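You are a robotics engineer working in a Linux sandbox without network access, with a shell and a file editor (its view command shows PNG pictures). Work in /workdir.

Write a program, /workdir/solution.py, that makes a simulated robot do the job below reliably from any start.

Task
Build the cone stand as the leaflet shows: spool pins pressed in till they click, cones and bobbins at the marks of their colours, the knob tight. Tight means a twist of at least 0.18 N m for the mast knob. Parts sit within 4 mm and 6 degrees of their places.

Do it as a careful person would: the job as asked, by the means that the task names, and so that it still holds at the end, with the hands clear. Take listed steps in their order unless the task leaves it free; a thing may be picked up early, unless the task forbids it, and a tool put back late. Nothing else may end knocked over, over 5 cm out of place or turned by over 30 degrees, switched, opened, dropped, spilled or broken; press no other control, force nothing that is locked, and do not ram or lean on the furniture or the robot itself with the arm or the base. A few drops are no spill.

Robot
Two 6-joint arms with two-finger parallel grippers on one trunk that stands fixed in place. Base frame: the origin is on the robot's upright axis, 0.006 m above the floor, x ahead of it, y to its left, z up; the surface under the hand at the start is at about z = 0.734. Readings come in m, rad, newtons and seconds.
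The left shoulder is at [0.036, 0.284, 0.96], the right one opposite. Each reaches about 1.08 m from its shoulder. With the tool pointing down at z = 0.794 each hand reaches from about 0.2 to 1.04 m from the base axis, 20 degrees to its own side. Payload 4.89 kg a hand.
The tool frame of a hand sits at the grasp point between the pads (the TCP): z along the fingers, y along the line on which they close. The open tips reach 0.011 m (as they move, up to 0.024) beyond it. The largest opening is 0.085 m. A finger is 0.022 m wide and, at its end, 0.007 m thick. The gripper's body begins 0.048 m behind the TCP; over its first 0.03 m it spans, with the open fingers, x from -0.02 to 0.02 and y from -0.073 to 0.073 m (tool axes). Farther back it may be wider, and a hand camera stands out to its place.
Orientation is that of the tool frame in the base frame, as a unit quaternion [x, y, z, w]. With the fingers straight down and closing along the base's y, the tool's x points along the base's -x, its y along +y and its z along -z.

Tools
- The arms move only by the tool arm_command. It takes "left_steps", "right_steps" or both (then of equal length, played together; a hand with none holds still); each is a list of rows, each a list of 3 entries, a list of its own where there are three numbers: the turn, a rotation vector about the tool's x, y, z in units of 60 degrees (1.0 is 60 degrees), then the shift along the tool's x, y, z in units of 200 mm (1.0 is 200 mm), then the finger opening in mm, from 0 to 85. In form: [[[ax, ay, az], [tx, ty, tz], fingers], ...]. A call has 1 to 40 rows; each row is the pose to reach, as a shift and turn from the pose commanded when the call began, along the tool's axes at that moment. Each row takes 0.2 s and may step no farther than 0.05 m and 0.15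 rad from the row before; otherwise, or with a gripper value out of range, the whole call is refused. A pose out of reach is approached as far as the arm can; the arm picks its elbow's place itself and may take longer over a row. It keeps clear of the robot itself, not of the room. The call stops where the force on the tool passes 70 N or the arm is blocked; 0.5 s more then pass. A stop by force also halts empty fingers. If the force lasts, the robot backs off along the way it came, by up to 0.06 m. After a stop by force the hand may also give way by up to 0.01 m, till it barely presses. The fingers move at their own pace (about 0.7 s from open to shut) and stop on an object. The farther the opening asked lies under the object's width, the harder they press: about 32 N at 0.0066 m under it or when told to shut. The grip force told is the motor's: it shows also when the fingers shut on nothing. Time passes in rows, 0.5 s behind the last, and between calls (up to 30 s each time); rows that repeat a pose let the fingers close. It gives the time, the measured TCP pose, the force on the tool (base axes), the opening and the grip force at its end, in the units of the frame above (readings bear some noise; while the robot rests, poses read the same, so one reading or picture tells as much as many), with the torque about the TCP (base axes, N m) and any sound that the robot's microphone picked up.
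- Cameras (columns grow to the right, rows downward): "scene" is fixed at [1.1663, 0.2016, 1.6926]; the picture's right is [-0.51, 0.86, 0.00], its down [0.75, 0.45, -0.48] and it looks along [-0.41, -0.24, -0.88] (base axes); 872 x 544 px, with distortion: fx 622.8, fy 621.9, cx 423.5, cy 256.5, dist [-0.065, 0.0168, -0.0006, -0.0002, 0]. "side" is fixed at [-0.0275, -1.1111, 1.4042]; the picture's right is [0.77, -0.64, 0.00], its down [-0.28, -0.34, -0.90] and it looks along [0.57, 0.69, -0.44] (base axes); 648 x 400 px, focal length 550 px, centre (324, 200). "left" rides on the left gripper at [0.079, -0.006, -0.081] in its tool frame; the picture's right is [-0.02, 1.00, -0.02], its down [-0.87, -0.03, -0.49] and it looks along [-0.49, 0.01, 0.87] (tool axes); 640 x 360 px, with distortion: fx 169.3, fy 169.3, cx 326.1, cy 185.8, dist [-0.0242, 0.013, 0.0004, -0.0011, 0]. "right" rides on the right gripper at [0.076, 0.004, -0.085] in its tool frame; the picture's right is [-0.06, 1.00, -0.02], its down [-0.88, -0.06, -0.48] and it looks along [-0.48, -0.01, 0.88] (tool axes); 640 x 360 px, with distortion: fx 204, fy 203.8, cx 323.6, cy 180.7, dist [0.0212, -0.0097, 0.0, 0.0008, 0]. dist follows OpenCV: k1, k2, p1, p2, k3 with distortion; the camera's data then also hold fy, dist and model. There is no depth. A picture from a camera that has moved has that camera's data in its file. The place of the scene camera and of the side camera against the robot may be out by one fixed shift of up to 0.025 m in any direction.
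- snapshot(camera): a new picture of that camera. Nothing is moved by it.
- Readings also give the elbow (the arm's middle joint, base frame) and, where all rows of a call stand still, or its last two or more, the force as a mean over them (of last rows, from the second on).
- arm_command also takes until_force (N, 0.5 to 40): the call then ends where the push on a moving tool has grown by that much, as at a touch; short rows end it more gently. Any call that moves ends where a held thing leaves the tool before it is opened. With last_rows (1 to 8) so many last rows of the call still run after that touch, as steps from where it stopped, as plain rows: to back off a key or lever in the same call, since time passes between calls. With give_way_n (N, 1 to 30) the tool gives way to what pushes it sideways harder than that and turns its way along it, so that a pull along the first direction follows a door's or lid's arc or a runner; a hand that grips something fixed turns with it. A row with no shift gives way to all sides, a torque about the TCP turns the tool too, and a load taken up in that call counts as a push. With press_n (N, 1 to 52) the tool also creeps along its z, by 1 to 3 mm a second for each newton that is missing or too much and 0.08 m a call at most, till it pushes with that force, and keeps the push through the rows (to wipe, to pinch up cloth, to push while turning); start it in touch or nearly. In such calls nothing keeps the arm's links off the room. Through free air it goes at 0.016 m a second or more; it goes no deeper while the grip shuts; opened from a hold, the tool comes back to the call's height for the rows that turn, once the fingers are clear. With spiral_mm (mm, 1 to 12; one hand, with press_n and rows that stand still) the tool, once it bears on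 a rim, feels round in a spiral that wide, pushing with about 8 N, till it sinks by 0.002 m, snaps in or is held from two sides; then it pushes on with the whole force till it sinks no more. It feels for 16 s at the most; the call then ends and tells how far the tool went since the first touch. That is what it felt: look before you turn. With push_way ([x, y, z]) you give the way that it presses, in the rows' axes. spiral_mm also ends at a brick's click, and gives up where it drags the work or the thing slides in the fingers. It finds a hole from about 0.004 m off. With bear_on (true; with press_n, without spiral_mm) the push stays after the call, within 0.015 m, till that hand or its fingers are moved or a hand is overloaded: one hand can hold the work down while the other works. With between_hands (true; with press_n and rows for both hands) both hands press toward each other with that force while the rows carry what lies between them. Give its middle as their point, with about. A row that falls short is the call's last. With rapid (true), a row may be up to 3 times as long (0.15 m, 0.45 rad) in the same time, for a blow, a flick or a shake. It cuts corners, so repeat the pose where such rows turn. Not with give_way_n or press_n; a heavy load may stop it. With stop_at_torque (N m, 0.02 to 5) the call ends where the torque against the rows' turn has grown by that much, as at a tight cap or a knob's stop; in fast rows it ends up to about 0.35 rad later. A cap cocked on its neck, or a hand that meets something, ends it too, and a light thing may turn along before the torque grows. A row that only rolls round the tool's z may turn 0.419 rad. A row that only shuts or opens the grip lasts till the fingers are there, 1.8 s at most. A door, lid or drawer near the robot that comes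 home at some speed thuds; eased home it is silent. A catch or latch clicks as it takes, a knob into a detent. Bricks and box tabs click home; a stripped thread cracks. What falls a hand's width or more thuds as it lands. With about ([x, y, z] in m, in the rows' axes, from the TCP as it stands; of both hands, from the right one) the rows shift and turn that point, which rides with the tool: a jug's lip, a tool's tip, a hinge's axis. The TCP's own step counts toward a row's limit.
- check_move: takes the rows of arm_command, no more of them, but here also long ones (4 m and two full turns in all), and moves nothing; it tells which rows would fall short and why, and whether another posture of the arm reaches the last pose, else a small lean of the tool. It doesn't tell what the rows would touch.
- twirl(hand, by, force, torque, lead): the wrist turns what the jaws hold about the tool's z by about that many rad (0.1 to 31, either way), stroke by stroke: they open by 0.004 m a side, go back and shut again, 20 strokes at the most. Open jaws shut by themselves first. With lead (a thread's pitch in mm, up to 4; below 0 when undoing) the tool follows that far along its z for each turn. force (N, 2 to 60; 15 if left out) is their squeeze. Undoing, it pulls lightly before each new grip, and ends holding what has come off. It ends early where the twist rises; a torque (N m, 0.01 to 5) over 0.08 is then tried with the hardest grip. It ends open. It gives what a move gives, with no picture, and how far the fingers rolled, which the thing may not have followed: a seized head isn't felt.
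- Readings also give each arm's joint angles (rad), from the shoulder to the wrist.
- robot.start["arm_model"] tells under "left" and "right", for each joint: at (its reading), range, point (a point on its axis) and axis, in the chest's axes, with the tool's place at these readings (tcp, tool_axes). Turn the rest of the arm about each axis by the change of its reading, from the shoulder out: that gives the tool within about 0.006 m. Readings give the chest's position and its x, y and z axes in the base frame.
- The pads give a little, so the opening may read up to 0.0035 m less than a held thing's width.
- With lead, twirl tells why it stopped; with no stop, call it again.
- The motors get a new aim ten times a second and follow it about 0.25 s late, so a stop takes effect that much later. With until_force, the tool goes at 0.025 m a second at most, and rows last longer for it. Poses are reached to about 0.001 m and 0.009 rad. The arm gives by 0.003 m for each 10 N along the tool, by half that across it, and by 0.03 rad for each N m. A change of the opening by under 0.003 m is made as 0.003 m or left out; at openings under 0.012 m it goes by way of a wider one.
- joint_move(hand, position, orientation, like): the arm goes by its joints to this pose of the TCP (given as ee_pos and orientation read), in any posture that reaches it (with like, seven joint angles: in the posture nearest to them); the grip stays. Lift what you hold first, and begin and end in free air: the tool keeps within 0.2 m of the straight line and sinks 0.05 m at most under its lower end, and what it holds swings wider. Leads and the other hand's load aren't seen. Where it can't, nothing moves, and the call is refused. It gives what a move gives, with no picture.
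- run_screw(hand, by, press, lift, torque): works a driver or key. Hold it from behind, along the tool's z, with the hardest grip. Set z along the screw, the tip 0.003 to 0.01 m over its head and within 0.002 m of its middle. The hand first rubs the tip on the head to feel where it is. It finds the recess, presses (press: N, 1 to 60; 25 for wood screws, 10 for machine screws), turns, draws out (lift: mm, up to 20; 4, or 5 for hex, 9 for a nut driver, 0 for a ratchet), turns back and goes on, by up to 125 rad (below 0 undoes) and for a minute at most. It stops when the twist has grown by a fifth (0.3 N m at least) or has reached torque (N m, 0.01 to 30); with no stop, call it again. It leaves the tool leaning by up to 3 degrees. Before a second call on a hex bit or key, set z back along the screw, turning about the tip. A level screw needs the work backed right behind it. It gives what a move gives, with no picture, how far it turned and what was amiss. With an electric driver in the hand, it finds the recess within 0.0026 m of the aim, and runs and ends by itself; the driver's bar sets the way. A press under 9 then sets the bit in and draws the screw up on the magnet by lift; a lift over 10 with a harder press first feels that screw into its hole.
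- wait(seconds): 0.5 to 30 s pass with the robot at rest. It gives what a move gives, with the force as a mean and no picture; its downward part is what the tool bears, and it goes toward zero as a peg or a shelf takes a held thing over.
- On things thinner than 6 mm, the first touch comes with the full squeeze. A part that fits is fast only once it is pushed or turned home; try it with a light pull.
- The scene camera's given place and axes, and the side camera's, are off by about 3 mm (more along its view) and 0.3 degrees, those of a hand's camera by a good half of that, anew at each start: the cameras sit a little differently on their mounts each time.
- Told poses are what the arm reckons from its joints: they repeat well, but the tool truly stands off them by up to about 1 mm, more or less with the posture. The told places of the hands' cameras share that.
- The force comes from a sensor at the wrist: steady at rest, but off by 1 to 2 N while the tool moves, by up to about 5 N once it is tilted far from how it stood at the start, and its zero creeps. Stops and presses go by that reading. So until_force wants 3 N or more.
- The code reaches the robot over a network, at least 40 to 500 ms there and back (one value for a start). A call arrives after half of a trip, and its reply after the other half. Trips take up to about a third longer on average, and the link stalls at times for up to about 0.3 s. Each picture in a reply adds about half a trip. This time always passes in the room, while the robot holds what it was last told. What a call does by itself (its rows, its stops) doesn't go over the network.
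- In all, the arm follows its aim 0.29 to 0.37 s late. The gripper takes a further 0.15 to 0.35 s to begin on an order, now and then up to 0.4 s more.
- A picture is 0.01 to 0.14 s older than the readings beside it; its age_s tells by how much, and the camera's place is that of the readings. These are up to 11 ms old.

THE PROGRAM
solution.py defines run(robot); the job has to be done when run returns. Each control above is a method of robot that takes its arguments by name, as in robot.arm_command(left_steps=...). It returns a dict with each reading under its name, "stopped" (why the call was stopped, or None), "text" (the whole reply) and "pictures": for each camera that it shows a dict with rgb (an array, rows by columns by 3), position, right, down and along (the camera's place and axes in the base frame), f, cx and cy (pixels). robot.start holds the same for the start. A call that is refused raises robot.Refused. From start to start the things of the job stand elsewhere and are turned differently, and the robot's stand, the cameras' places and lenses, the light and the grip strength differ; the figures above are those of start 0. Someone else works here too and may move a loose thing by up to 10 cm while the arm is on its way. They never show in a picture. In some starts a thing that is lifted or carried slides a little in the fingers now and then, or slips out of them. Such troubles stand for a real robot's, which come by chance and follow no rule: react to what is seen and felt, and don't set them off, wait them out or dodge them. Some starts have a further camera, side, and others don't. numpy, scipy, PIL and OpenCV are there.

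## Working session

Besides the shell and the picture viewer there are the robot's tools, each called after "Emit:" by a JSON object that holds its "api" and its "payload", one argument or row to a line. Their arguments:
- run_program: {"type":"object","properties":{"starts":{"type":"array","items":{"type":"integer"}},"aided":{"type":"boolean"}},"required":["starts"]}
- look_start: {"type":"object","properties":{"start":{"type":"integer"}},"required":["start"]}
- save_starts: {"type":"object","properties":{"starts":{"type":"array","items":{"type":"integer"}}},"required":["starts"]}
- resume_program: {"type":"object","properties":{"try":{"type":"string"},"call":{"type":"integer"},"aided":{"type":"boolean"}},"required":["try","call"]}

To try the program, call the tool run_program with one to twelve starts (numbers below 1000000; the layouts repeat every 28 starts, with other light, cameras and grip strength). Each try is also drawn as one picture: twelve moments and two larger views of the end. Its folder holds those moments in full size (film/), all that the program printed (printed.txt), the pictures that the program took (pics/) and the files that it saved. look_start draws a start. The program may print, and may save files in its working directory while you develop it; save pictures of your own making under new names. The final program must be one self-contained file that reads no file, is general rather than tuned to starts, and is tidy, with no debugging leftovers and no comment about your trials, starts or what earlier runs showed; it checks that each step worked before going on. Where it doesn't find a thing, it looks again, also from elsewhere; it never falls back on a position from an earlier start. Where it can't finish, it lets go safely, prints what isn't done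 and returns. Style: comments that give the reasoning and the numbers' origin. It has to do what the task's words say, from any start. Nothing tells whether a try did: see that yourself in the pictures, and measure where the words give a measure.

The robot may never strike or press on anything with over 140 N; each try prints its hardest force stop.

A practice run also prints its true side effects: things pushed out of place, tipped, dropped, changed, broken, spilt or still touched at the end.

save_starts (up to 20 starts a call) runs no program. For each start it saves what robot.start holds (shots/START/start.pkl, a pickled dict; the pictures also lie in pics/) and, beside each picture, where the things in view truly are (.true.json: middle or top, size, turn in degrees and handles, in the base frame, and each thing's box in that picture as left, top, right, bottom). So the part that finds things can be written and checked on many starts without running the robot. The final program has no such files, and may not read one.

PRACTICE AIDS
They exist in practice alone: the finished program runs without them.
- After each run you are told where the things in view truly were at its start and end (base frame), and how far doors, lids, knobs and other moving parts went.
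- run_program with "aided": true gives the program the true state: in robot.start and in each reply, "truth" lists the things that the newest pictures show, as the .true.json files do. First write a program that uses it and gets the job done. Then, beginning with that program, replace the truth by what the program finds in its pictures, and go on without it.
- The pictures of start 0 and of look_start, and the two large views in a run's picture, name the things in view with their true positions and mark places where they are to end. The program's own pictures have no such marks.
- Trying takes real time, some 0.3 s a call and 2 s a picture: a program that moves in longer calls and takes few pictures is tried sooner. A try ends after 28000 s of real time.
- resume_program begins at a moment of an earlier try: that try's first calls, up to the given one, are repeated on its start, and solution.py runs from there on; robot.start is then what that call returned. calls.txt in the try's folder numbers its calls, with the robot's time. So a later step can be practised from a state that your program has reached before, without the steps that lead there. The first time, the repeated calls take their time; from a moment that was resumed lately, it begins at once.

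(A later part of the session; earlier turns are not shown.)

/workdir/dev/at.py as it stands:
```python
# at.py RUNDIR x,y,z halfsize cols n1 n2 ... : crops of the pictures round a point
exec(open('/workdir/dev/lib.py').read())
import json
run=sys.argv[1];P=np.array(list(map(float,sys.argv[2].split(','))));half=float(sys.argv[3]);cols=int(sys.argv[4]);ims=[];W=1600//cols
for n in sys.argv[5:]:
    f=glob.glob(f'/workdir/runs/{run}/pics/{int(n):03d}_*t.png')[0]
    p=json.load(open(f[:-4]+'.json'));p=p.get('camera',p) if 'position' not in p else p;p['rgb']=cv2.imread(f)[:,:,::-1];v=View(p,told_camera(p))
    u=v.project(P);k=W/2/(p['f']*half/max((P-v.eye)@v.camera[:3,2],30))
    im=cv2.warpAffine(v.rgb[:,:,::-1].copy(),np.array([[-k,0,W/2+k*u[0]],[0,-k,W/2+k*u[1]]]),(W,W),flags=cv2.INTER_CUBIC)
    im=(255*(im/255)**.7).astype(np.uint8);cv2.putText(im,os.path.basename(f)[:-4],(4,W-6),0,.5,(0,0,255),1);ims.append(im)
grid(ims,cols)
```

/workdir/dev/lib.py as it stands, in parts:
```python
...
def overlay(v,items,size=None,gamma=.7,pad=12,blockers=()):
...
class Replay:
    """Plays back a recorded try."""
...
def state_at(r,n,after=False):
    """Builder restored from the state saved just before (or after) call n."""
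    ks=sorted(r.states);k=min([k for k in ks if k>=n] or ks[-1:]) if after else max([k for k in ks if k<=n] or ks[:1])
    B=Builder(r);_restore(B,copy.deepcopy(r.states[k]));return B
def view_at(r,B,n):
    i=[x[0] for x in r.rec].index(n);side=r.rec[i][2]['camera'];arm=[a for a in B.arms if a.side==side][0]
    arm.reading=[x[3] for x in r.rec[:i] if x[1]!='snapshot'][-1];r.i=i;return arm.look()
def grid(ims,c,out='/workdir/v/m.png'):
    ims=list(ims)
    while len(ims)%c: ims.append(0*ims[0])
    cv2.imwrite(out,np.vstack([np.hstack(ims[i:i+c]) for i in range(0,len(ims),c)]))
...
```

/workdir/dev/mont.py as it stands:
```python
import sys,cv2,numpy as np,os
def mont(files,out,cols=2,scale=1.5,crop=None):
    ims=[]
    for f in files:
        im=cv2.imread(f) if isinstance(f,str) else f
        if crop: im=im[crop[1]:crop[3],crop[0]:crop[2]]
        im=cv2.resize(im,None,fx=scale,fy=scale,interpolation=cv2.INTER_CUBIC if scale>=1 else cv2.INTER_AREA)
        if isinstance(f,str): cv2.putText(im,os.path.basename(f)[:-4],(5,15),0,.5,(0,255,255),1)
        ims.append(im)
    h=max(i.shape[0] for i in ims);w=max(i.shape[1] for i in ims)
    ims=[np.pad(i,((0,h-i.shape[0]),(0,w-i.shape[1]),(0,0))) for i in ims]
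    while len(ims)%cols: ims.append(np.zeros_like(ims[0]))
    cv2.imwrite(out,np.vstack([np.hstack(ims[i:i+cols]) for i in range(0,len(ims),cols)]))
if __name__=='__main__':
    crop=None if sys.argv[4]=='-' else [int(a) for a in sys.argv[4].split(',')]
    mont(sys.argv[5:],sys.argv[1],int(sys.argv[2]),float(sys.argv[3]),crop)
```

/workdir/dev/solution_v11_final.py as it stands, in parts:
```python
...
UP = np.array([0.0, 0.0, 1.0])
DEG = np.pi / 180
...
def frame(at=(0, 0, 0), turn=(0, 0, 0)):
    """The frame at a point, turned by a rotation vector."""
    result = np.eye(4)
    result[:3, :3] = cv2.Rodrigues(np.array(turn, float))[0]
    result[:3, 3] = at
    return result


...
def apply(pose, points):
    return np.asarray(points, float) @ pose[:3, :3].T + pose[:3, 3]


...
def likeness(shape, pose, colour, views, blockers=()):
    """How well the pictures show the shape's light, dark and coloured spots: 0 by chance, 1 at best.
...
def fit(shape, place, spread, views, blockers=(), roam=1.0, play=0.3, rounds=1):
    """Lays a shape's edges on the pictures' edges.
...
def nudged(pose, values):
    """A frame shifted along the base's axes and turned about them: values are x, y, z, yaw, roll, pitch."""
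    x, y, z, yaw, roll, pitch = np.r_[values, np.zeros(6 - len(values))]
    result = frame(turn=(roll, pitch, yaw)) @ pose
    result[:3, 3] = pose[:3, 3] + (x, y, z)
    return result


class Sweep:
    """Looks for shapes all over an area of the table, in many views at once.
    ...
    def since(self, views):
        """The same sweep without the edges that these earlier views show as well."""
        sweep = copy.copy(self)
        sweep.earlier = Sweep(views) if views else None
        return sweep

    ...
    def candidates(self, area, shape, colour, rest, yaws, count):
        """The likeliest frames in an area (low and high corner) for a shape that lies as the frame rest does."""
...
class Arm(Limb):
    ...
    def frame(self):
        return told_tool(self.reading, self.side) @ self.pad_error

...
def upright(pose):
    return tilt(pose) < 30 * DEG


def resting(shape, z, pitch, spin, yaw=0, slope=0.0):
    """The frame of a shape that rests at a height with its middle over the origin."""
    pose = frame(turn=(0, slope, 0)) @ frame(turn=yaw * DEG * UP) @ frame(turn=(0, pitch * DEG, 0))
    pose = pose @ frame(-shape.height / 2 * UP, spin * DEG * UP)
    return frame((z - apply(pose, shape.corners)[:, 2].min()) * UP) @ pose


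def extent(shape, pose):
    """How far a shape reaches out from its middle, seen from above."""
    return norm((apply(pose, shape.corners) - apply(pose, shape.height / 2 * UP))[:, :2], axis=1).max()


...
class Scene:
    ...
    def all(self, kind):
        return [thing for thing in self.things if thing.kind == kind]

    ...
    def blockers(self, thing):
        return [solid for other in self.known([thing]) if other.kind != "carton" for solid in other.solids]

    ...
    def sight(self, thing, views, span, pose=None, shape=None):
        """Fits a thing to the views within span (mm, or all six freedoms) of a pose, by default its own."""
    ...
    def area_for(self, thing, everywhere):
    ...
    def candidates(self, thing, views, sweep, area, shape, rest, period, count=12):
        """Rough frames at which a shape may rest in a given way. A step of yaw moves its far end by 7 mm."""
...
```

```bash
cd /workdir; for s in 240 241 252; do echo == $s; grep -E "LAY|SLANT|MOVE|SETBACK|things|picked" runs/038_start$s/log.txt | grep -A4 SLANT | cut -c1-140 | grep -v -- '^--'; done; ls runs/038_start252/pics/*.png | sed 's/.*\///' | sort -n | awk -F_ '$1>160 && $1<200 || $1>355 && $1<372' | tr '\n' ' '
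```

```text
== 240
[61 180s] SLANT
[61 180s] MOVE right pin cost 44.6 yaw 45 lean -40 grip [-22.   6.  45.] -> None [680. -56. 753.] cpu 148
[69 216s] SETBACK the fingers shut to 0 mm on the pin, not to 22
[92 262s] things pin [-211.1  272.7  -41. ] tilt 0; cpu 169
[92 262s] MOVE right pin cost 1.2 yaw 28 lean 40 grip [-23.  -0.  61.] -> foot [817. -45. 763.] cpu 175
[164 488s] SLANT
[164 488s] MOVE right holder cost 46.1 yaw 0 lean -44 grip [ 3.  3. 13.] -> None [603. -69. 776.] cpu 225
[170 528s]   picked w 54.0 of 54.3 merit 0.62 ERR [ -0.   -0.5 -71.1] tilt 112
[175 539s] MOVE right holder cost 1.9 yaw -135 lean -48 grip [-14.   0.  40.] -> pin [ 801. -207.  780.] cpu 231
[181 561s]   picked w 33.6 of 32.8 merit 0.72 ERR [ -0.2  -0.4 -75.1] tilt 112
[243 740s] SLANT
[243 740s] MOVE right blue cone cost 41.4 yaw 70 lean -40 grip [-5. -1. 45.] -> pin [ 801. -207.  784.] cpu 288
[250 784s] SETBACK the fingers shut to 54 mm on the blue cone, not to 70
[273 831s] things blue cone [-0.3 -0.7  0.2] tilt 94; cpu 361
[273 831s] MOVE right blue cone cost 1.3 yaw 76 lean -48 grip [-8.  0. 96.] -> pin [ 801. -207.  784.] cpu 364
[333 1060s] SLANT
[333 1060s] MOVE left mast cost 44.6 yaw -45 lean 40 grip [ 5. 20. 99.] -> None [ 666. -130.  754.] cpu 453
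[343 1115s] SETBACK the fingers shut to 21 mm on the mast, not to 43
[367 1164s] things mast [-0.5 -0.1 -0.9] tilt 90; cpu 564
[367 1164s] MOVE right mast cost 1.5 yaw 126 lean -40 grip [ -0.  21. 155.] -> foot [872. -91. 763.] cpu 568
== 241
[187 495s] SLANT
[187 495s] MOVE left holder cost 46.2 yaw -40 lean -10 grip [-4.  0. 25.] -> None [ 678. -138.  765.] cpu 229
[196 548s] SETBACK the fingers shut to 49 mm on the holder, not to 74
[218 587s] things holder [-0.6 -0.2  0.4] tilt 112; cpu 258
[218 587s] MOVE left holder cost 2.2 yaw -163 lean -56 grip [-14.   0.  39.] -> pin [ 819. -219.  769.] cpu 262
[279 782s] SLANT
[279 782s] MOVE right yellow cone cost 41.7 yaw 70 lean -48 grip [-5. -2. 43.] -> pin [823. -67. 773.] cpu 313
[282 815s] SETBACK the yellow cone is not where it was
[306 860s] things yellow cone [ 0.1 -0.8  0.4] tilt 94; cpu 377
[306 860s] MOVE right yellow cone cost 1.3 yaw 92 lean -48 grip [-9.  0. 91.] -> pin [823. -67. 773.] cpu 380
[368 1084s] SLANT
[368 1084s] MOVE right mast cost 44.7 yaw -45 lean -32 grip [ 5. 21. 92.] -> None [ 617. -207.  745.] cpu 468
[376 1129s] SETBACK the fingers shut to 21 mm on the mast, not to 41
[400 1175s] things mast [-0.7  0.3 -0.3] tilt 90; cpu 579
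[400 1175s] MOVE right mast cost 1.2 yaw -50 lean -48 grip [ -0.  21. 161.] -> foot [ 877. -107.  753.] cpu 582
== 252
[61 165s] SLANT
[61 165s] MOVE left pin cost 44.6 yaw -45 lean 40 grip [-23.  -6.  42.] -> None [649. -72. 738.] cpu 147
[71 205s] SETBACK the fingers shut to 0 mm on the pin, not to 20
[94 247s] things pin [-0.6 -0.5 -0.2] tilt 90; cpu 166
[94 247s] MOVE right pin cost 1.2 yaw -33 lean -48 grip [-22.   0.  59.] -> foot [810. -50. 748.] cpu 174
[166 450s] SLANT
[166 450s] MOVE right holder cost 46.2 yaw 40 lean -10 grip [-4.  0. 25.] -> None [599. -83. 759.] cpu 229
[174 497s] SETBACK the fingers shut to 49 mm on the holder, not to 74
[196 538s] things holder LOST; cpu 249
[222 594s] things holder [ 339.3 -336.8    1.6] tilt 0; cpu 342
163_right.png 166_right.png 173_right.png 180_right.png 185_right.png 191_right.png 199_right.png 356_left.png 358_left.png 360_left.png 362_left.png 364_left.png 366_left.png 368_left.png 371_right.png 
```

```bash
cd /workdir; python dev/at.py 038_start252 615,-75,750 70 6 185 191 199 $(ls runs/038_start252/pics/*.png | sed 's/.*\///' | sort -n | awk -F_ '$1>199 {print $1}' | head -3); cp v/m.png v/a.png; python dev/at.py 038_start252 649,-72,738 70 6 $(ls runs/038_start252/pics/*.png | sed 's/.*\///' | sort -n | awk -F_ '$1>58 {print $1+0}' | head -6); python - <<'E'
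import cv2,numpy as np
cv2.imwrite('/workdir/v/m.png',np.vstack([cv2.imread('/workdir/v/a.png'),cv2.imread('/workdir/v/m.png')]))
E
```

```text
(no output)
```

View /workdir/v/m.png

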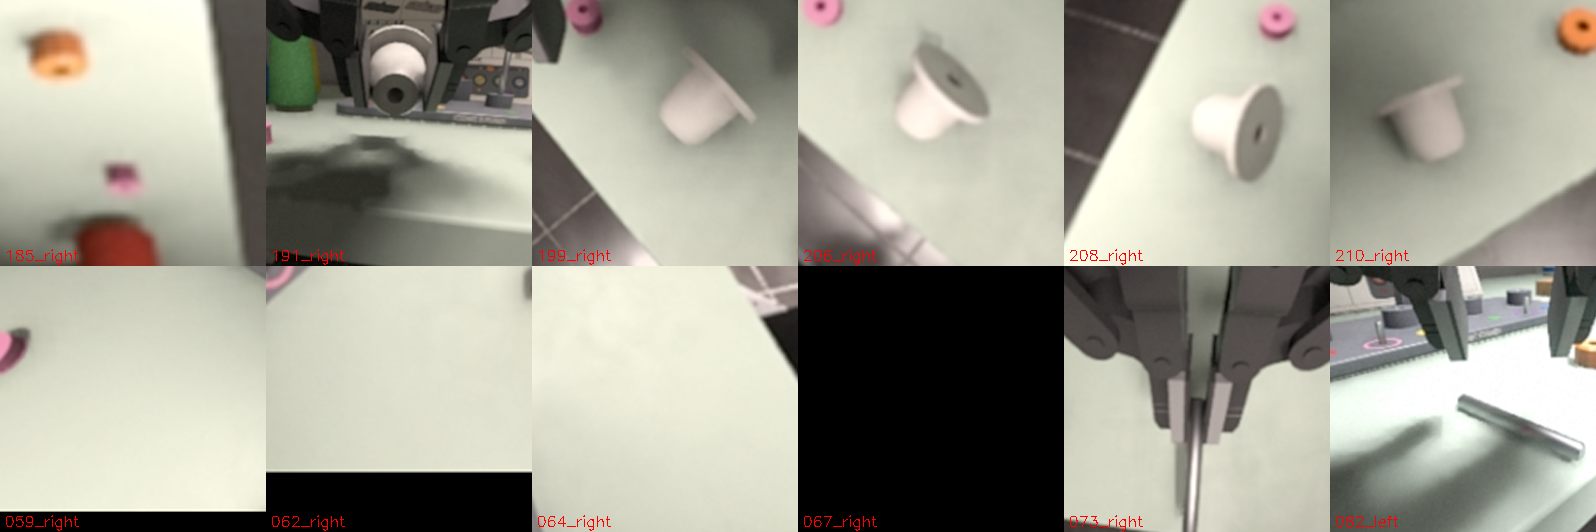

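```bash
cd /workdir; cat dev/src/c_vision.py
```

```text
# ---------------------------------------------------------------- pictures

# Hues in degrees, measured against the table's colour, which takes out each camera's cast.
HUES = {"red": 2, "orange": 31, "wood": 29, "yellow": 51, "green": 118, "teal": -172, "blue": -143,
        "purple": -84, "pink": -38}


def packed(image):
    """An image in whole hundredths, which halves the room that some thirty views take."""
    return np.round(100 * image).astype(np.int16)


def sample(image, pixels, how=cv2.INTER_LINEAR):
    """A packed image's values at a two-dimensional array of pixels; 0 outside."""
    return cv2.remap(image, pixels.astype(np.float32), None, how) / np.float32(100)


class View:
    """One picture, with its camera's frame, its arm's side and tool frame, and the hand's solids."""

    def __init__(self, picture, camera, side=None, hand=(), tool=None):
        self.rgb = np.asarray(picture["rgb"], np.uint8)
        self.focal = np.array([picture["f"], picture.get("fy", picture["f"])])
        # The told centre counts from the picture's corner, OpenCV from the first pixel's middle.
        self.centre = np.array([picture["cx"], picture["cy"]]) - 0.5
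        self.lens = np.array(picture.get("dist", np.zeros(5)), float)
        self.size = np.array(self.rgb.shape[1::-1])
        self.camera, self.side, self.hand, self.tool = camera, side, list(hand), tool

    @property
    def eye(self):
        return self.camera[:3, 3]

    def without_hand(self):
        """The same view with nothing taken to be hidden by the fingers."""
        view = copy.copy(self)
        view.hand = []
        return view

    def project(self, points):
        local = (points - self.eye) @ self.camera[:3, :3]
        depth = np.maximum(local[..., 2], 1e-3)
        x, y = local[..., 0] / depth, local[..., 1] / depth
        k1, k2, p1, p2, k3 = self.lens
        # Beyond the picture's corners the lens polynomial would fold points back in.
        r2 = np.minimum(x * x + y * y, self.widest)
        x, y = np.clip(x, -9, 9), np.clip(y, -9, 9)
        swell = 1 + r2 * (k1 + r2 * (k2 + r2 * k3))
        return np.stack([x * swell + 2 * p1 * x * y + p2 * (r2 + 2 * x * x),
                         y * swell + 2 * p2 * x * y + p1 * (r2 + 2 * y * y)], -1) * self.focal + self.centre

    @cached_property
    def widest(self):
        """The squared slope of a ray up to which the lens model still spreads rays outward."""
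        k1, k2, _, _, k3 = self.lens
        r2 = np.linspace(0, 9, 91)
        return r2[np.cumprod(1 + r2 * (3 * k1 + r2 * (5 * k2 + r2 * 7 * k3)) > 0.2).sum() - 1]

    def inside(self, pixels, border=4):
        return ((pixels > border) & (pixels < self.size - 1 - border)).all(-1)

    def sees(self, points, blockers=()):
        seen = self.inside(self.project(points))
        seen[seen] = ~hidden(points[seen], self.eye, [*self.hand, *blockers], 1.0)
        return seen

    @cached_property
    def smooth(self):
        return packed(cv2.GaussianBlur(self.rgb.astype(np.float32), (0, 0), 0.7))

    @cached_property
    def grain(self):
        """Each pixel's edge direction as (cos, sin) of twice its angle, fading to 0 in the noise.

        A faint edge counts as much as a strong one, so light and colour cast do not matter.
        """
        tone = np.sqrt(self.smooth / np.float32(100) + 4)
        dx, dy = cv2.Scharr(tone, -1, 1, 0) / 32, cv2.Scharr(tone, -1, 0, 1) / 32
        power = (dx * dx + dy * dy).sum(-1)
        field = np.dstack([(dx * dx - dy * dy).sum(-1), (2 * dx * dy).sum(-1)])
        # An edge's blurred flanks are held down against its crest.
        crest = cv2.dilate(power, np.ones((3, 3), np.uint8))
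        return packed(field / (0.7 * power + 0.3 * crest + 3 * np.median(power) + 1e-3)[..., None])

    def grain_in_space(self):
        """Per pixel the six terms of the quadratic form that rates a 3-D tangent against its edge."""
        pixels = np.dstack(np.meshgrid(*map(np.arange, self.size)))
        rays = np.dstack([(pixels - self.centre) / self.focal, np.ones(pixels.shape[:2])])
        rays = unit(rays).astype(np.float32)
        angle = np.arctan2(self.grain[..., 1], self.grain[..., 0]) / 2
        across = unit(np.cross(rays, np.dstack([-np.sin(angle), np.cos(angle), 0 * angle])))
        axes = self.camera[:3, :3].T.astype(np.float32)
        form = squares(np.cross(rays, across) @ axes) - squares(across @ axes)
        return form * norm(self.grain / np.float32(100), axis=-1, keepdims=True)

    @cached_property
    def tint(self):
        """Per pixel: how light it is against its surroundings (-1 to 1), and its colour as a 2-D vector."""
        light = np.log(self.smooth / np.float32(100) + 12)
        red, green, blue = np.moveaxis(light - np.median(light[::4, ::4][self.clear_of_hand[::4, ::4] > 0], 0), -1, 0)
        around = cv2.resize(ndimage.median_filter(light[4::8, 4::8].mean(-1), 9), tuple(self.size))
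        return packed(np.dstack([np.tanh(2 * (light.mean(-1) - around)), red - (green + blue) / 2, 0.866 * (green - blue)]))

    @cached_property
    def clear_of_hand(self):
        mask = np.ones(self.rgb.shape[:2], np.uint8)
        for solid in self.hand:
            ahead = solid.corners[(solid.corners - self.eye) @ self.camera[:3, 2] > 10]
            if len(ahead) > 2:
                cv2.fillConvexPoly(mask, cv2.convexHull(self.project(ahead).astype(np.int32)), 0)
        return cv2.erode(mask, np.ones((9, 9), np.uint8))


def painted(tint, colour):
    """How well tints show a colour, 0 to 1.

    Hues scatter by some 10 degrees and greys stay under a length of 0.12. Pink fades to a pale lilac in bright light.
    """
    scatter, faint = (28, 0.14) if colour == "pink" else (17, 0.2)
    chroma = tint[..., 1] + 1j * tint[..., 2]
    miss = wrap(np.angle(chroma) - HUES.get(colour, 0) * DEG)
    return abs(chroma) ** 2 / (abs(chroma) ** 2 + faint ** 2) * np.exp(-0.5 * (miss / (scatter * DEG)) ** 2)


def likeness(shape, pose, colour, views, blockers=()):
    """How well the pictures show the shape's light, dark and coloured spots: 0 by chance, 1 at best.

    Light and dark tell nothing on a shaded side. Without a spot to go by, the value neither passes nor fails the shape.
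    """
    points = apply(pose, shape.spots[:, :3])
    shown, counts = np.zeros((len(points), 2)), np.zeros(len(points))
    for view in views:
        seen = view.sees(points, blockers) & ((shape.spots[:, 3] == 0) | (abs(pose[2, 2]) > 0.3))
        if len(shape.lines):
            seen &= ~hidden(shape.spots[:, :3], apply(inv(pose), view.eye), shape.solids, -0.3)
        if seen.any():
            tint = sample(view.tint, view.project(points[None, seen]))[0]
            shown[seen] += np.c_[tint[:, 0], painted(tint, colour)]
            counts += seen
    return (shown * shape.spots[:, 3:]).sum() / (counts @ abs(shape.spots[:, 3:]).sum(1)) if counts.any() else 0.25


def squares(vectors):
    """Six terms whose dot product for two vectors is the square of theirs."""
    x, y, z = np.moveaxis(vectors, -1, 0)
    return np.stack([x * x, y * y, z * z, 2 ** 0.5 * x * y, 2 ** 0.5 * x * z, 2 ** 0.5 * y * z], -1)


class Trace:
    """A shape's visible edge points in one view, and how they move with the unknowns of a fit."""

    def __init__(self, shape, place, values, view, blockers):
        self.view, self.place, self.values = view, place, values
        pose = place(values, view)
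        edges = shape.edges(apply(inv(pose), view.eye))
        self.edges = edges[view.sees(apply(pose, edges[:, :3]), blockers)]
        self.points = apply(pose, self.edges[:, :3])
        self.share = len(self.edges) / max(len(edges), 1)
        self.pixels = view.project(self.points)
        tangents = unit(view.project(self.points + 0.1 * self.edges[:, 3:] @ pose[:3, :3].T) - self.pixels)
        self.normals = tangents[:, ::-1] * (1, -1)

    @cached_property
    def by_shift(self):
        """Pixels per mm of shift, as (point, 2, 3)."""
        return np.stack([self.view.project(self.points + 0.1 * axis) - self.pixels for axis in np.eye(3)], -1) / 0.1

    @cached_property
    def by_value(self):
        """Pixels per unit of each unknown, as (point, 2, unknown)."""
        shifts = [apply(self.place(self.values + 1e-4 * step, self.view), self.edges[:, :3]) - self.points
                  for step in np.eye(len(self.values))]
        return self.by_shift @ np.stack(shifts, -1) / 1e-4

    def agreement(self, trials=None):
        """For each trial set of values and each point: 1 on an edge of the right direction, 0 on none."""
        pixels = self.pixels[None]
        if trials is not None:
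            pixels = pixels + np.tensordot(trials - self.values, self.by_value, (1, 2))
        x, y = self.normals.T
        grain = sample(self.view.grain, pixels)
        return grain[..., 0] * (x * x - y * y) + grain[..., 1] * 2 * x * y

    def misses(self, values, reach):
        """How many pixels along its normal each point lies from the likeliest edge, and that edge's weight."""
        steps = np.arange(-reach - 1, reach + 1.1, 0.5)
        pixels = self.pixels + self.by_value @ (values - self.values)
        profile = sample(self.view.smooth, pixels[:, None] + steps[:, None] * self.normals[:, None], cv2.INTER_CUBIC)
        slope = norm(profile[:, 2:] - profile[:, :-2], axis=2)
        before, here, after, steps = slope[:, :-2], slope[:, 1:-1], slope[:, 2:], steps[2:-2]
        appeal = (here >= before) * (here > after) * np.sqrt(here) * np.exp(-(steps / reach) ** 2)
        best = np.arange(len(pixels)), appeal.argmax(1)
        vertex = (before[best] - after[best]) / np.minimum(before[best] - 2 * here[best] + after[best], -1e-6)
        # Slopes under about 3 grey levels a pixel are mostly grain.
        weight = (appeal[best] > 0) * here[best] ** 2 / (here[best] ** 2 + 9)
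        return steps[best[1]] + np.clip(vertex, -1, 1) / 4, weight


Match = namedtuple("Match", "values score share")


def fit(shape, place, spread, views, blockers=(), roam=1.0, play=0.3, rounds=1):
    """Lays a shape's edges on the pictures' edges.

    place(values, view) is the shape's frame for the unknown values, which are expected within
    spread of 0; roam times that range is combed first. Each view may be off by play mm.
    The match's score runs from 0 (chance) to 1; its share adds up how much of the shape each view shows.
    """
    spread = np.array(spread, float)
    values = np.zeros(len(spread))

    def trace_all():
        traces = [Trace(shape, place, values, view, blockers) for view in views
                  if view.inside(view.project(apply(place(values, view), shape.lines[:, :3]))).any()]
        return [trace for trace in traces if len(trace.edges) >= 8]

    traces = trace_all()
    if traces and roam:
        dice = np.random.default_rng(0)
        best = values[None]
        for width in (1.0, 0.4, 0.15):
            trials = best[dice.integers(len(best), size=250)] + dice.normal(size=(250, len(spread))) * spread * roam * width
            trials = np.vstack([best, trials])
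            merit = np.hstack([trace.agreement(trials) for trace in traces]).mean(1)
            best = trials[np.argsort(0.004 * ((trials / spread) ** 2).sum(1) - merit)[:6]]
        values = best[0]
        traces = trace_all()
    for reaches in [(5, 4, 3)] * (rounds - 1) + [(3, 2.5, 2), (2, 1.5, 1.5)]:
        for reach in reaches:
            system, pull = np.diag(spread ** -2), -values / spread ** 2
            for trace in traces:
                miss, weight = trace.misses(values, reach)
                weight = weight / (1 + (3 * miss / reach) ** 2)
                slopes = np.einsum("ni,nik->nk", trace.normals, np.dstack([trace.by_value, trace.by_shift]))
                full, drive = (slopes.T * weight) @ slopes, (slopes.T * weight) @ miss
                # The view's own shift is solved for and dropped (Schur complement).
                taken = full[:-3, -3:] @ inv(full[-3:, -3:] + np.eye(3) / play ** 2)
                system = system + full[:-3, :-3] - taken @ full[-3:, :-3]
                pull = pull + drive[:-3] - taken @ drive[-3:]
            values = values + np.linalg.solve(system, pull)
        traces = trace_all()
    if not traces:
        return Match(values, 0.0, 0.0)
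    return Match(values, np.hstack([trace.agreement() for trace in traces]).mean(), sum(t.share for t in traces))


def nudged(pose, values):
    """A frame shifted along the base's axes and turned about them: values are x, y, z, yaw, roll, pitch."""
    x, y, z, yaw, roll, pitch = np.r_[values, np.zeros(6 - len(values))]
    result = frame(turn=(roll, pitch, yaw)) @ pose
    result[:3, 3] = pose[:3, 3] + (x, y, z)
    return result


class Sweep:
    """Looks for shapes all over an area of the table, in many views at once.

    The views' edges are cast onto level planes and averaged there, so that only what truly lies at
    a plane's height stays sharp. A shape's edges are then correlated with the planes that they lie in.
    """

    CELL = 2.0
    LAYER = 4.0

    def __init__(self, views):
        self.sources, self.earlier = [], None
        for view in views:
            terms = np.dstack([packed(view.grain_in_space()), view.tint, packed(view.clear_of_hand)])
            self.sources.append((view, [part * view.clear_of_hand[..., None] for part in np.split(terms, (3, 6), 2)]))

    def since(self, views):
        """The same sweep without the edges that these earlier views show as well."""
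        sweep = copy.copy(self)
        sweep.earlier = Sweep(views) if views else None
        return sweep

    def plane(self, grid, z, colour, coarse):
        """A level plane's six edge terms, its tone and how well it shows the colour."""
        points = np.dstack([grid, np.full(grid.shape[:2], z)])
        total = 0
        for view, images in self.sources:
            pixels = cv2.resize(view.project(points).astype(np.float32), None, fx=2, fy=2)
            total = total + cv2.merge([cv2.remap(image, pixels, None, cv2.INTER_NEAREST) for image in images])
        total = cv2.resize(total, None, fx=1 / coarse, fy=1 / coarse) / np.float32(100)
        mean = total[..., :9] / (total[..., 9:] + 0.5)
        mean[..., 7] = painted(mean[..., 6:], colour)
        terms = np.moveaxis(mean[..., :8], -1, 0)
        if self.earlier:
            terms[:6] -= self.earlier.plane(grid, z, colour, coarse)[:6]
        return terms

    def candidates(self, area, shape, colour, rest, yaws, count):
        """The likeliest frames in an area (low and high corner) for a shape that lies as the frame rest does."""
        counts = [fft.next_fast_len(int(span / self.CELL / 2) + 1) for span in area[1] - area[0]]
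        # Projecting every second cell is enough; the pixels in between are interpolated.
        grid = area[0] + self.CELL * (2 * np.dstack(np.meshgrid(*map(np.arange, counts), indexing="ij")) + 0.5)
        eye = apply(inv(rest), rest[:3, 3] + (-50, -50, 1000))
        lines = shape.edges(eye)
        spots = shape.spots[~hidden(shape.spots[:, :3], eye, shape.solids if len(lines) else [], -0.3)]
        points = apply(rest, np.vstack([lines[:, :3], spots[:, :3]]))
        turns = np.array([frame(turn=yaw * UP)[:3, :3].T for yaw in yaws])
        terms = np.zeros((len(yaws), len(points), 8))
        terms[:, :len(lines), :6] = squares(lines[:, 3:] @ rest[:3, :3].T @ turns) / max(len(lines), 1)
        terms[:, len(lines):, 6:] = 0.5 * spots[:, 3:] / (abs(spots[:, 3:]).sum() + 1e-9)
        coarse = 1 if len(yaws) <= 12 else 2
        cell, size = self.CELL * coarse, tuple(2 * np.array(counts) // coarse)
        cells = np.round(-(points @ turns)[..., :2] / cell).astype(int) % size
        layers = np.round(points[:, 2] / self.LAYER)
        spectra = [0] * len(yaws)
        for layer in np.unique(layers):
            rows = layers == layer
            plane = self.plane(grid, points[rows, 2].mean(), colour, coarse)
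            for term in np.flatnonzero(abs(terms[:, rows]).max((0, 1)) > 1e-4):
                seen = fft.rfft2(plane[term])
                for index in range(len(yaws)):
                    kernel = np.zeros(size, np.float32)
                    np.add.at(kernel, tuple(cells[index, rows].T), terms[index, rows, term])
                    spectra[index] = spectra[index] + fft.rfft2(kernel) * seen
        merits = np.array([fft.irfft2(spectra.pop(0), size) for _ in yaws])
        peaks = np.argwhere(merits == ndimage.maximum_filter(merits, (len(yaws) // 3 + 1, 5, 5), mode="wrap"))
        peaks = peaks[np.argsort(-merits[tuple(peaks.T)])[:count]]
        first = area[0] + (cell - self.CELL) / 2
        return [frame((*(first + cell * peak[1:]), 0), yaws[peak[0]] * UP) @ rest for peak in peaks]
```

```bash
cd /workdir; cat > dev/c252.py <<'E'
import warnings;warnings.simplefilter('ignore')
exec(open('/workdir/dev/lib.py').read())
r=Replay('038_start252');B=state_at(r,166);S=B.scene;ns=sorted(r.files)
S.earlier_views=[view_at(r,B,n) for n in ns[:12]]
t=[x for x in S.all('holder') if not upright(x.frame)][0];t.lost=True
V=[view_at(r,B,n) for n in ns if 174<n<=196];W=[view_at(r,B,n) for n in ns if 196<n<=222]
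rest=resting(t.shape,S.table,112,0)
best=max((S.sight(t,V,3,frame((631,-64,0),y*DEG*UP)@rest) for y in range(0,360,10)),key=lambda s:s.merit);P=best.frame
if __name__=='__main__':
    print(best.merit,best.share,apply(P,17*UP),P[:3,2])
    for X in V,W:
        print('score',fit(t.shape,lambda x,v:nudged(P,x),(1,1),X,S.blockers(t),play=.4).score,'like',likeness(t.shape,P,None,X,S.blockers(t)),[round(likeness(t.shape,P,None,[v],S.blockers(t)),2) for v in X])
        sw=Sweep(X).since(S.earlier_views);area=S.area_for(t,X is W)
        yaws=np.arange(-np.pi,np.pi,7/extent(t.shape,rest))
        print([int(norm((apply(p,17*UP)-apply(P,17*UP)))) for p in sw.candidates(area,t.shape,None,rest,yaws,12)])
    grid([overlay(v,[(t.shape,P)],(230,230)) for v in V[:7]],7)
E
python dev/c252.py
```

```text
0.2662375610550522 9.73076923076923 [631.3  -64.82 752.6 ] [-0.91  0.17 -0.37]
score 0.46631558540799856 like 0.035405406162042054 [np.float64(0.09), np.float64(0.07), np.float64(-0.02), np.float64(0.02), np.float64(0.02), np.float64(-0.09), np.float64(0.07), np.float64(0.13), np.float64(0.03), np.float64(-0.0)]
[2, 197, 200, 162, 159, 192, 212, 197, 180, 153, 187, 156]
score 0.4783272866283377 like 0.06358333143095177 [0.25, 0.25, 0.25, 0.25, 0.25, np.float64(-0.0), 0.25, 0.25, np.float64(0.12), np.float64(0.11), np.float64(0.08), np.float64(0.01)]
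[2, 408, 850, 562, 446, 678, 658, 867, 874, 558, 581, 407]
```

```bash
cd /workdir && md5sum solution.py dev/solution_v11_final.py && wc -l solution.py && diff -r dev/src dev/src_v11; ls; ls runs 2>/dev/null | tail -5
```

```text
dcb7bd66b41b03019846f0dc7fd1a41d  solution.py
dcb7bd66b41b03019846f0dc7fd1a41d  dev/solution_v11_final.py
2325 solution.py
diff -r dev/src/f_plan.py dev/src_v11/f_plan.py
140,144d139
< # A part that lies crosswise at the end of the arms' reach is taken at a slant, which lets the hand lean outward.
< # The pads then either hold it so, or turn it square for the next try. As (z, slant in degrees); the jaws'
< # opening allows no more slant on a cone. These grips cost more than any other that is not blocked.
< SLANTED_SITES = {"pin": [(37, 45)], "holder": [(28, 45)], "cone": [(40, 20), (80, 30)], "mast": [(90, 45)]}
< LAST_RESORT = 40
160,168d154
< def lying_sites(kind):
<     """Where and which way round the pads may sit on a lying part, as (x, z, turn in degrees, cost)."""
<     # A wheel on its rim can also be got out of a corner by its two faces.
<     for (along, level, toll), turn in itertools.product(LYING_SITES[kind], (0, 180, 90) if kind in WHEELS else (0, 180)):
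<         yield along, level, turn, toll
<     for (level, slant), turn, side in itertools.product(SLANTED_SITES.get(kind, []), (0, 180), (-1, 1)):
<         yield 0, level, turn + side * slant, LAST_RESORT
< 
< 
180,186c166,173
<     ways = itertools.product(FALLEN[kind], range(-72, 49, 8), lying_sites(kind)) if fallen else []
<     for angles, lean, (along, level, turn, toll) in ways:
<         rest = resting(shape, 0, *angles)
<         x, y, z = apply(rest, (along * scale, 0, level * scale)) * ((0, 0, 1) if turn == 90 else 1)
<         for rank, height in enumerate(sorted({max(z, gap + pad_drop(lean * DEG)) for gap in (1.1, 2.6)})):
<             hold = inv(rest) @ tool_frame(np.array([x, y, height, turn * DEG, lean * DEG]))
<             holds.append((hold, toll + 2 * rank + (lean / 60) ** 2 + min((tool_pose(hold)[4] / (60 * DEG)) ** 2, 2)))
---
>     rests = [resting(shape, 0, *angles) for angles in FALLEN[kind]] if fallen else []
>     for rest, lean in itertools.product(rests, range(-72, 49, 8)):
>         # A wheel on its rim can also be got out of a corner by its two faces.
>         for (along, level, toll), turn in itertools.product(LYING_SITES[kind], (0, 180, 90) if kind in WHEELS else (0, 180)):
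>             x, y, z = apply(rest, (along * scale, 0, level * scale)) * ((0, 0, 1) if turn == 90 else 1)
>             for rank, height in enumerate(sorted({max(z, gap + pad_drop(lean * DEG)) for gap in (1.1, 2.6)})):
>                 hold = inv(rest) @ tool_frame(np.array([x, y, height, turn * DEG, lean * DEG]))
>                 holds.append((hold, toll + 2 * rank + (lean / 60) ** 2 + min((tool_pose(hold)[4] / (60 * DEG)) ** 2, 2)))
191,193c178,180
<         # Pads that only graze a wider part, such as a holder's flange, give no sure grip. The jaws open to 85 mm.
<         if (most - least < 5 or cost >= LAST_RESORT) and width < 76:
<             grips.append(Grip(hold @ frame(-pad_middle(width)), width, min(2 * round(width / 2) + 14, 85), cost))
---
>         # Pads that only graze a wider part, such as a holder's flange, give no sure grip.
>         if most - least < 5:
>             grips.append(Grip(hold @ frame(-pad_middle(width)), width, 2 * round(width / 2) + 14, cost))
dev
pics
runs
shots
solution.py
start0
v
036_start256
038_start240
038_start241
038_start252
038_start256
```

```bash
cd /workdir && wc -l dev/src/*.py && cat dev/build.sh && cat dev/ed.py && cat dev/c252.py && cat dev/fallen.py
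```

```text
    84 dev/src/a_head.py
   232 dev/src/b_shapes.py
   325 dev/src/c_vision.py
   275 dev/src/d_body.py
   432 dev/src/e_scene.py
   285 dev/src/f_plan.py
   705 dev/src/g_job.py
  2338 total
#!/bin/bash
# build.sh [final | extra files...]
cd /workdir
if [ "$1" = final ]; then cat dev/src/*.py > solution.py; else cat dev/src/*.py dev/wrap.py "$@" > solution.py; fi
python -c "import solution" && wc -l solution.py
def sub(p,a,b):
    p='/workdir/dev/'+p;s=open(p).read();assert s.count(a)==1,(p,a,s.count(a));open(p,'w').write(s.replace(a,b))
def between(p,a,b,new):
    p='/workdir/dev/'+p;s=open(p).read();i=s.index(a);j=s.index(b,i) if b else len(s);open(p,'w').write(s[:i]+new+s[j:])
A,B,C,D,E,F,G=['src/'+n+'.py' for n in 'a_head b_shapes c_vision d_body e_scene f_plan g_job'.split()]
import warnings;warnings.simplefilter('ignore')
exec(open('/workdir/dev/lib.py').read())
r=Replay('038_start252');B=state_at(r,166);S=B.scene;ns=sorted(r.files)
S.earlier_views=[view_at(r,B,n) for n in ns[:12]]
t=[x for x in S.all('holder') if not upright(x.frame)][0];t.lost=True
V=[view_at(r,B,n) for n in ns if 174<n<=196];W=[view_at(r,B,n) for n in ns if 196<n<=222]
rest=resting(t.shape,S.table,112,0)
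best=max((S.sight(t,V,3,frame((631,-64,0),y*DEG*UP)@rest) for y in range(0,360,10)),key=lambda s:s.merit);P=best.frame
if __name__=='__main__':
    print(best.merit,best.share,apply(P,17*UP),P[:3,2])
    for X in V,W:
        print('score',fit(t.shape,lambda x,v:nudged(P,x),(1,1),X,S.blockers(t),play=.4).score,'like',likeness(t.shape,P,None,X,S.blockers(t)),[round(likeness(t.shape,P,None,[v],S.blockers(t)),2) for v in X])
        sw=Sweep(X).since(S.earlier_views);area=S.area_for(t,X is W)
        yaws=np.arange(-np.pi,np.pi,7/extent(t.shape,rest))
        print([int(norm((apply(p,17*UP)-apply(P,17*UP)))) for p in sw.candidates(area,t.shape,None,rest,yaws,12)])
    grid([overlay(v,[(t.shape,P)],(230,230)) for v in V[:7]],7)
# offline check of Scene.find_lost on the drop dataset
exec(open('/workdir/dev/lib.py').read())
from multiprocessing import Pool
C=pickle.load(open('/tmp/drops.pkl','rb'))
def go(i):
    c=C[i];r,B,t=drop_scene(c);S=B.scene;V=[view_at(r,B,n) for n in c['close']];W=[view_at(r,B,n) for n in c['extra']];t0=time.process_time()
    pl=np.r_[t.middle[:2],S.table];near=sorted(range(12),key=lambda k:norm(S.earlier_views[k].eye-pl)+1000*~S.earlier_views[k].sees(pl[None])[0])[:7]
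    W0=[S.earlier_views[k] for k in near];W=[W[k] for k in near] if W else [];G=[];st=S.staleness
    S.staleness=lambda t,x,e:(G.append((x,st(t,x,e))),G[-1][1])[1]
    S.find_lost(V+W,W0,False);G.sort(key=lambda g:g[1]-g[0].merit)
    e=lambda x:norm(apply(x.frame,t.shape.height/2*UP)-1e3*np.array(c['truth']['centre'])) if c['truth'] else -1
    f=lambda g:'%.2f-%.2f e%.1f t%.0f'%(g[0].merit,g[1],e(g[0]),tilt(g[0].frame)/DEG)
    oth=[g for g in G if norm(apply(g[0].frame-G[0][0].frame,t.shape.height/2*UP))>12 or abs(abs(g[0].frame[2,2])-abs(G[0][0].frame[2,2]))>.4][:1]
    return '%d %s t%s W%d %s: %s | %s | cpu %.0f'%(i,t.kind,c['truth'] and c['truth']['tilt'],len(W),'LOST'*t.lost,' '.join(map(f,G[:1])),' '.join(map(f,oth)),time.process_time()-t0)
I=[i for k in sys.argv[1:] for i,c in enumerate(C) if k in (c['kind'],str(i))]
with Pool(2) as p:
    for x in p.imap(go,I): print(x,flush=True)
```

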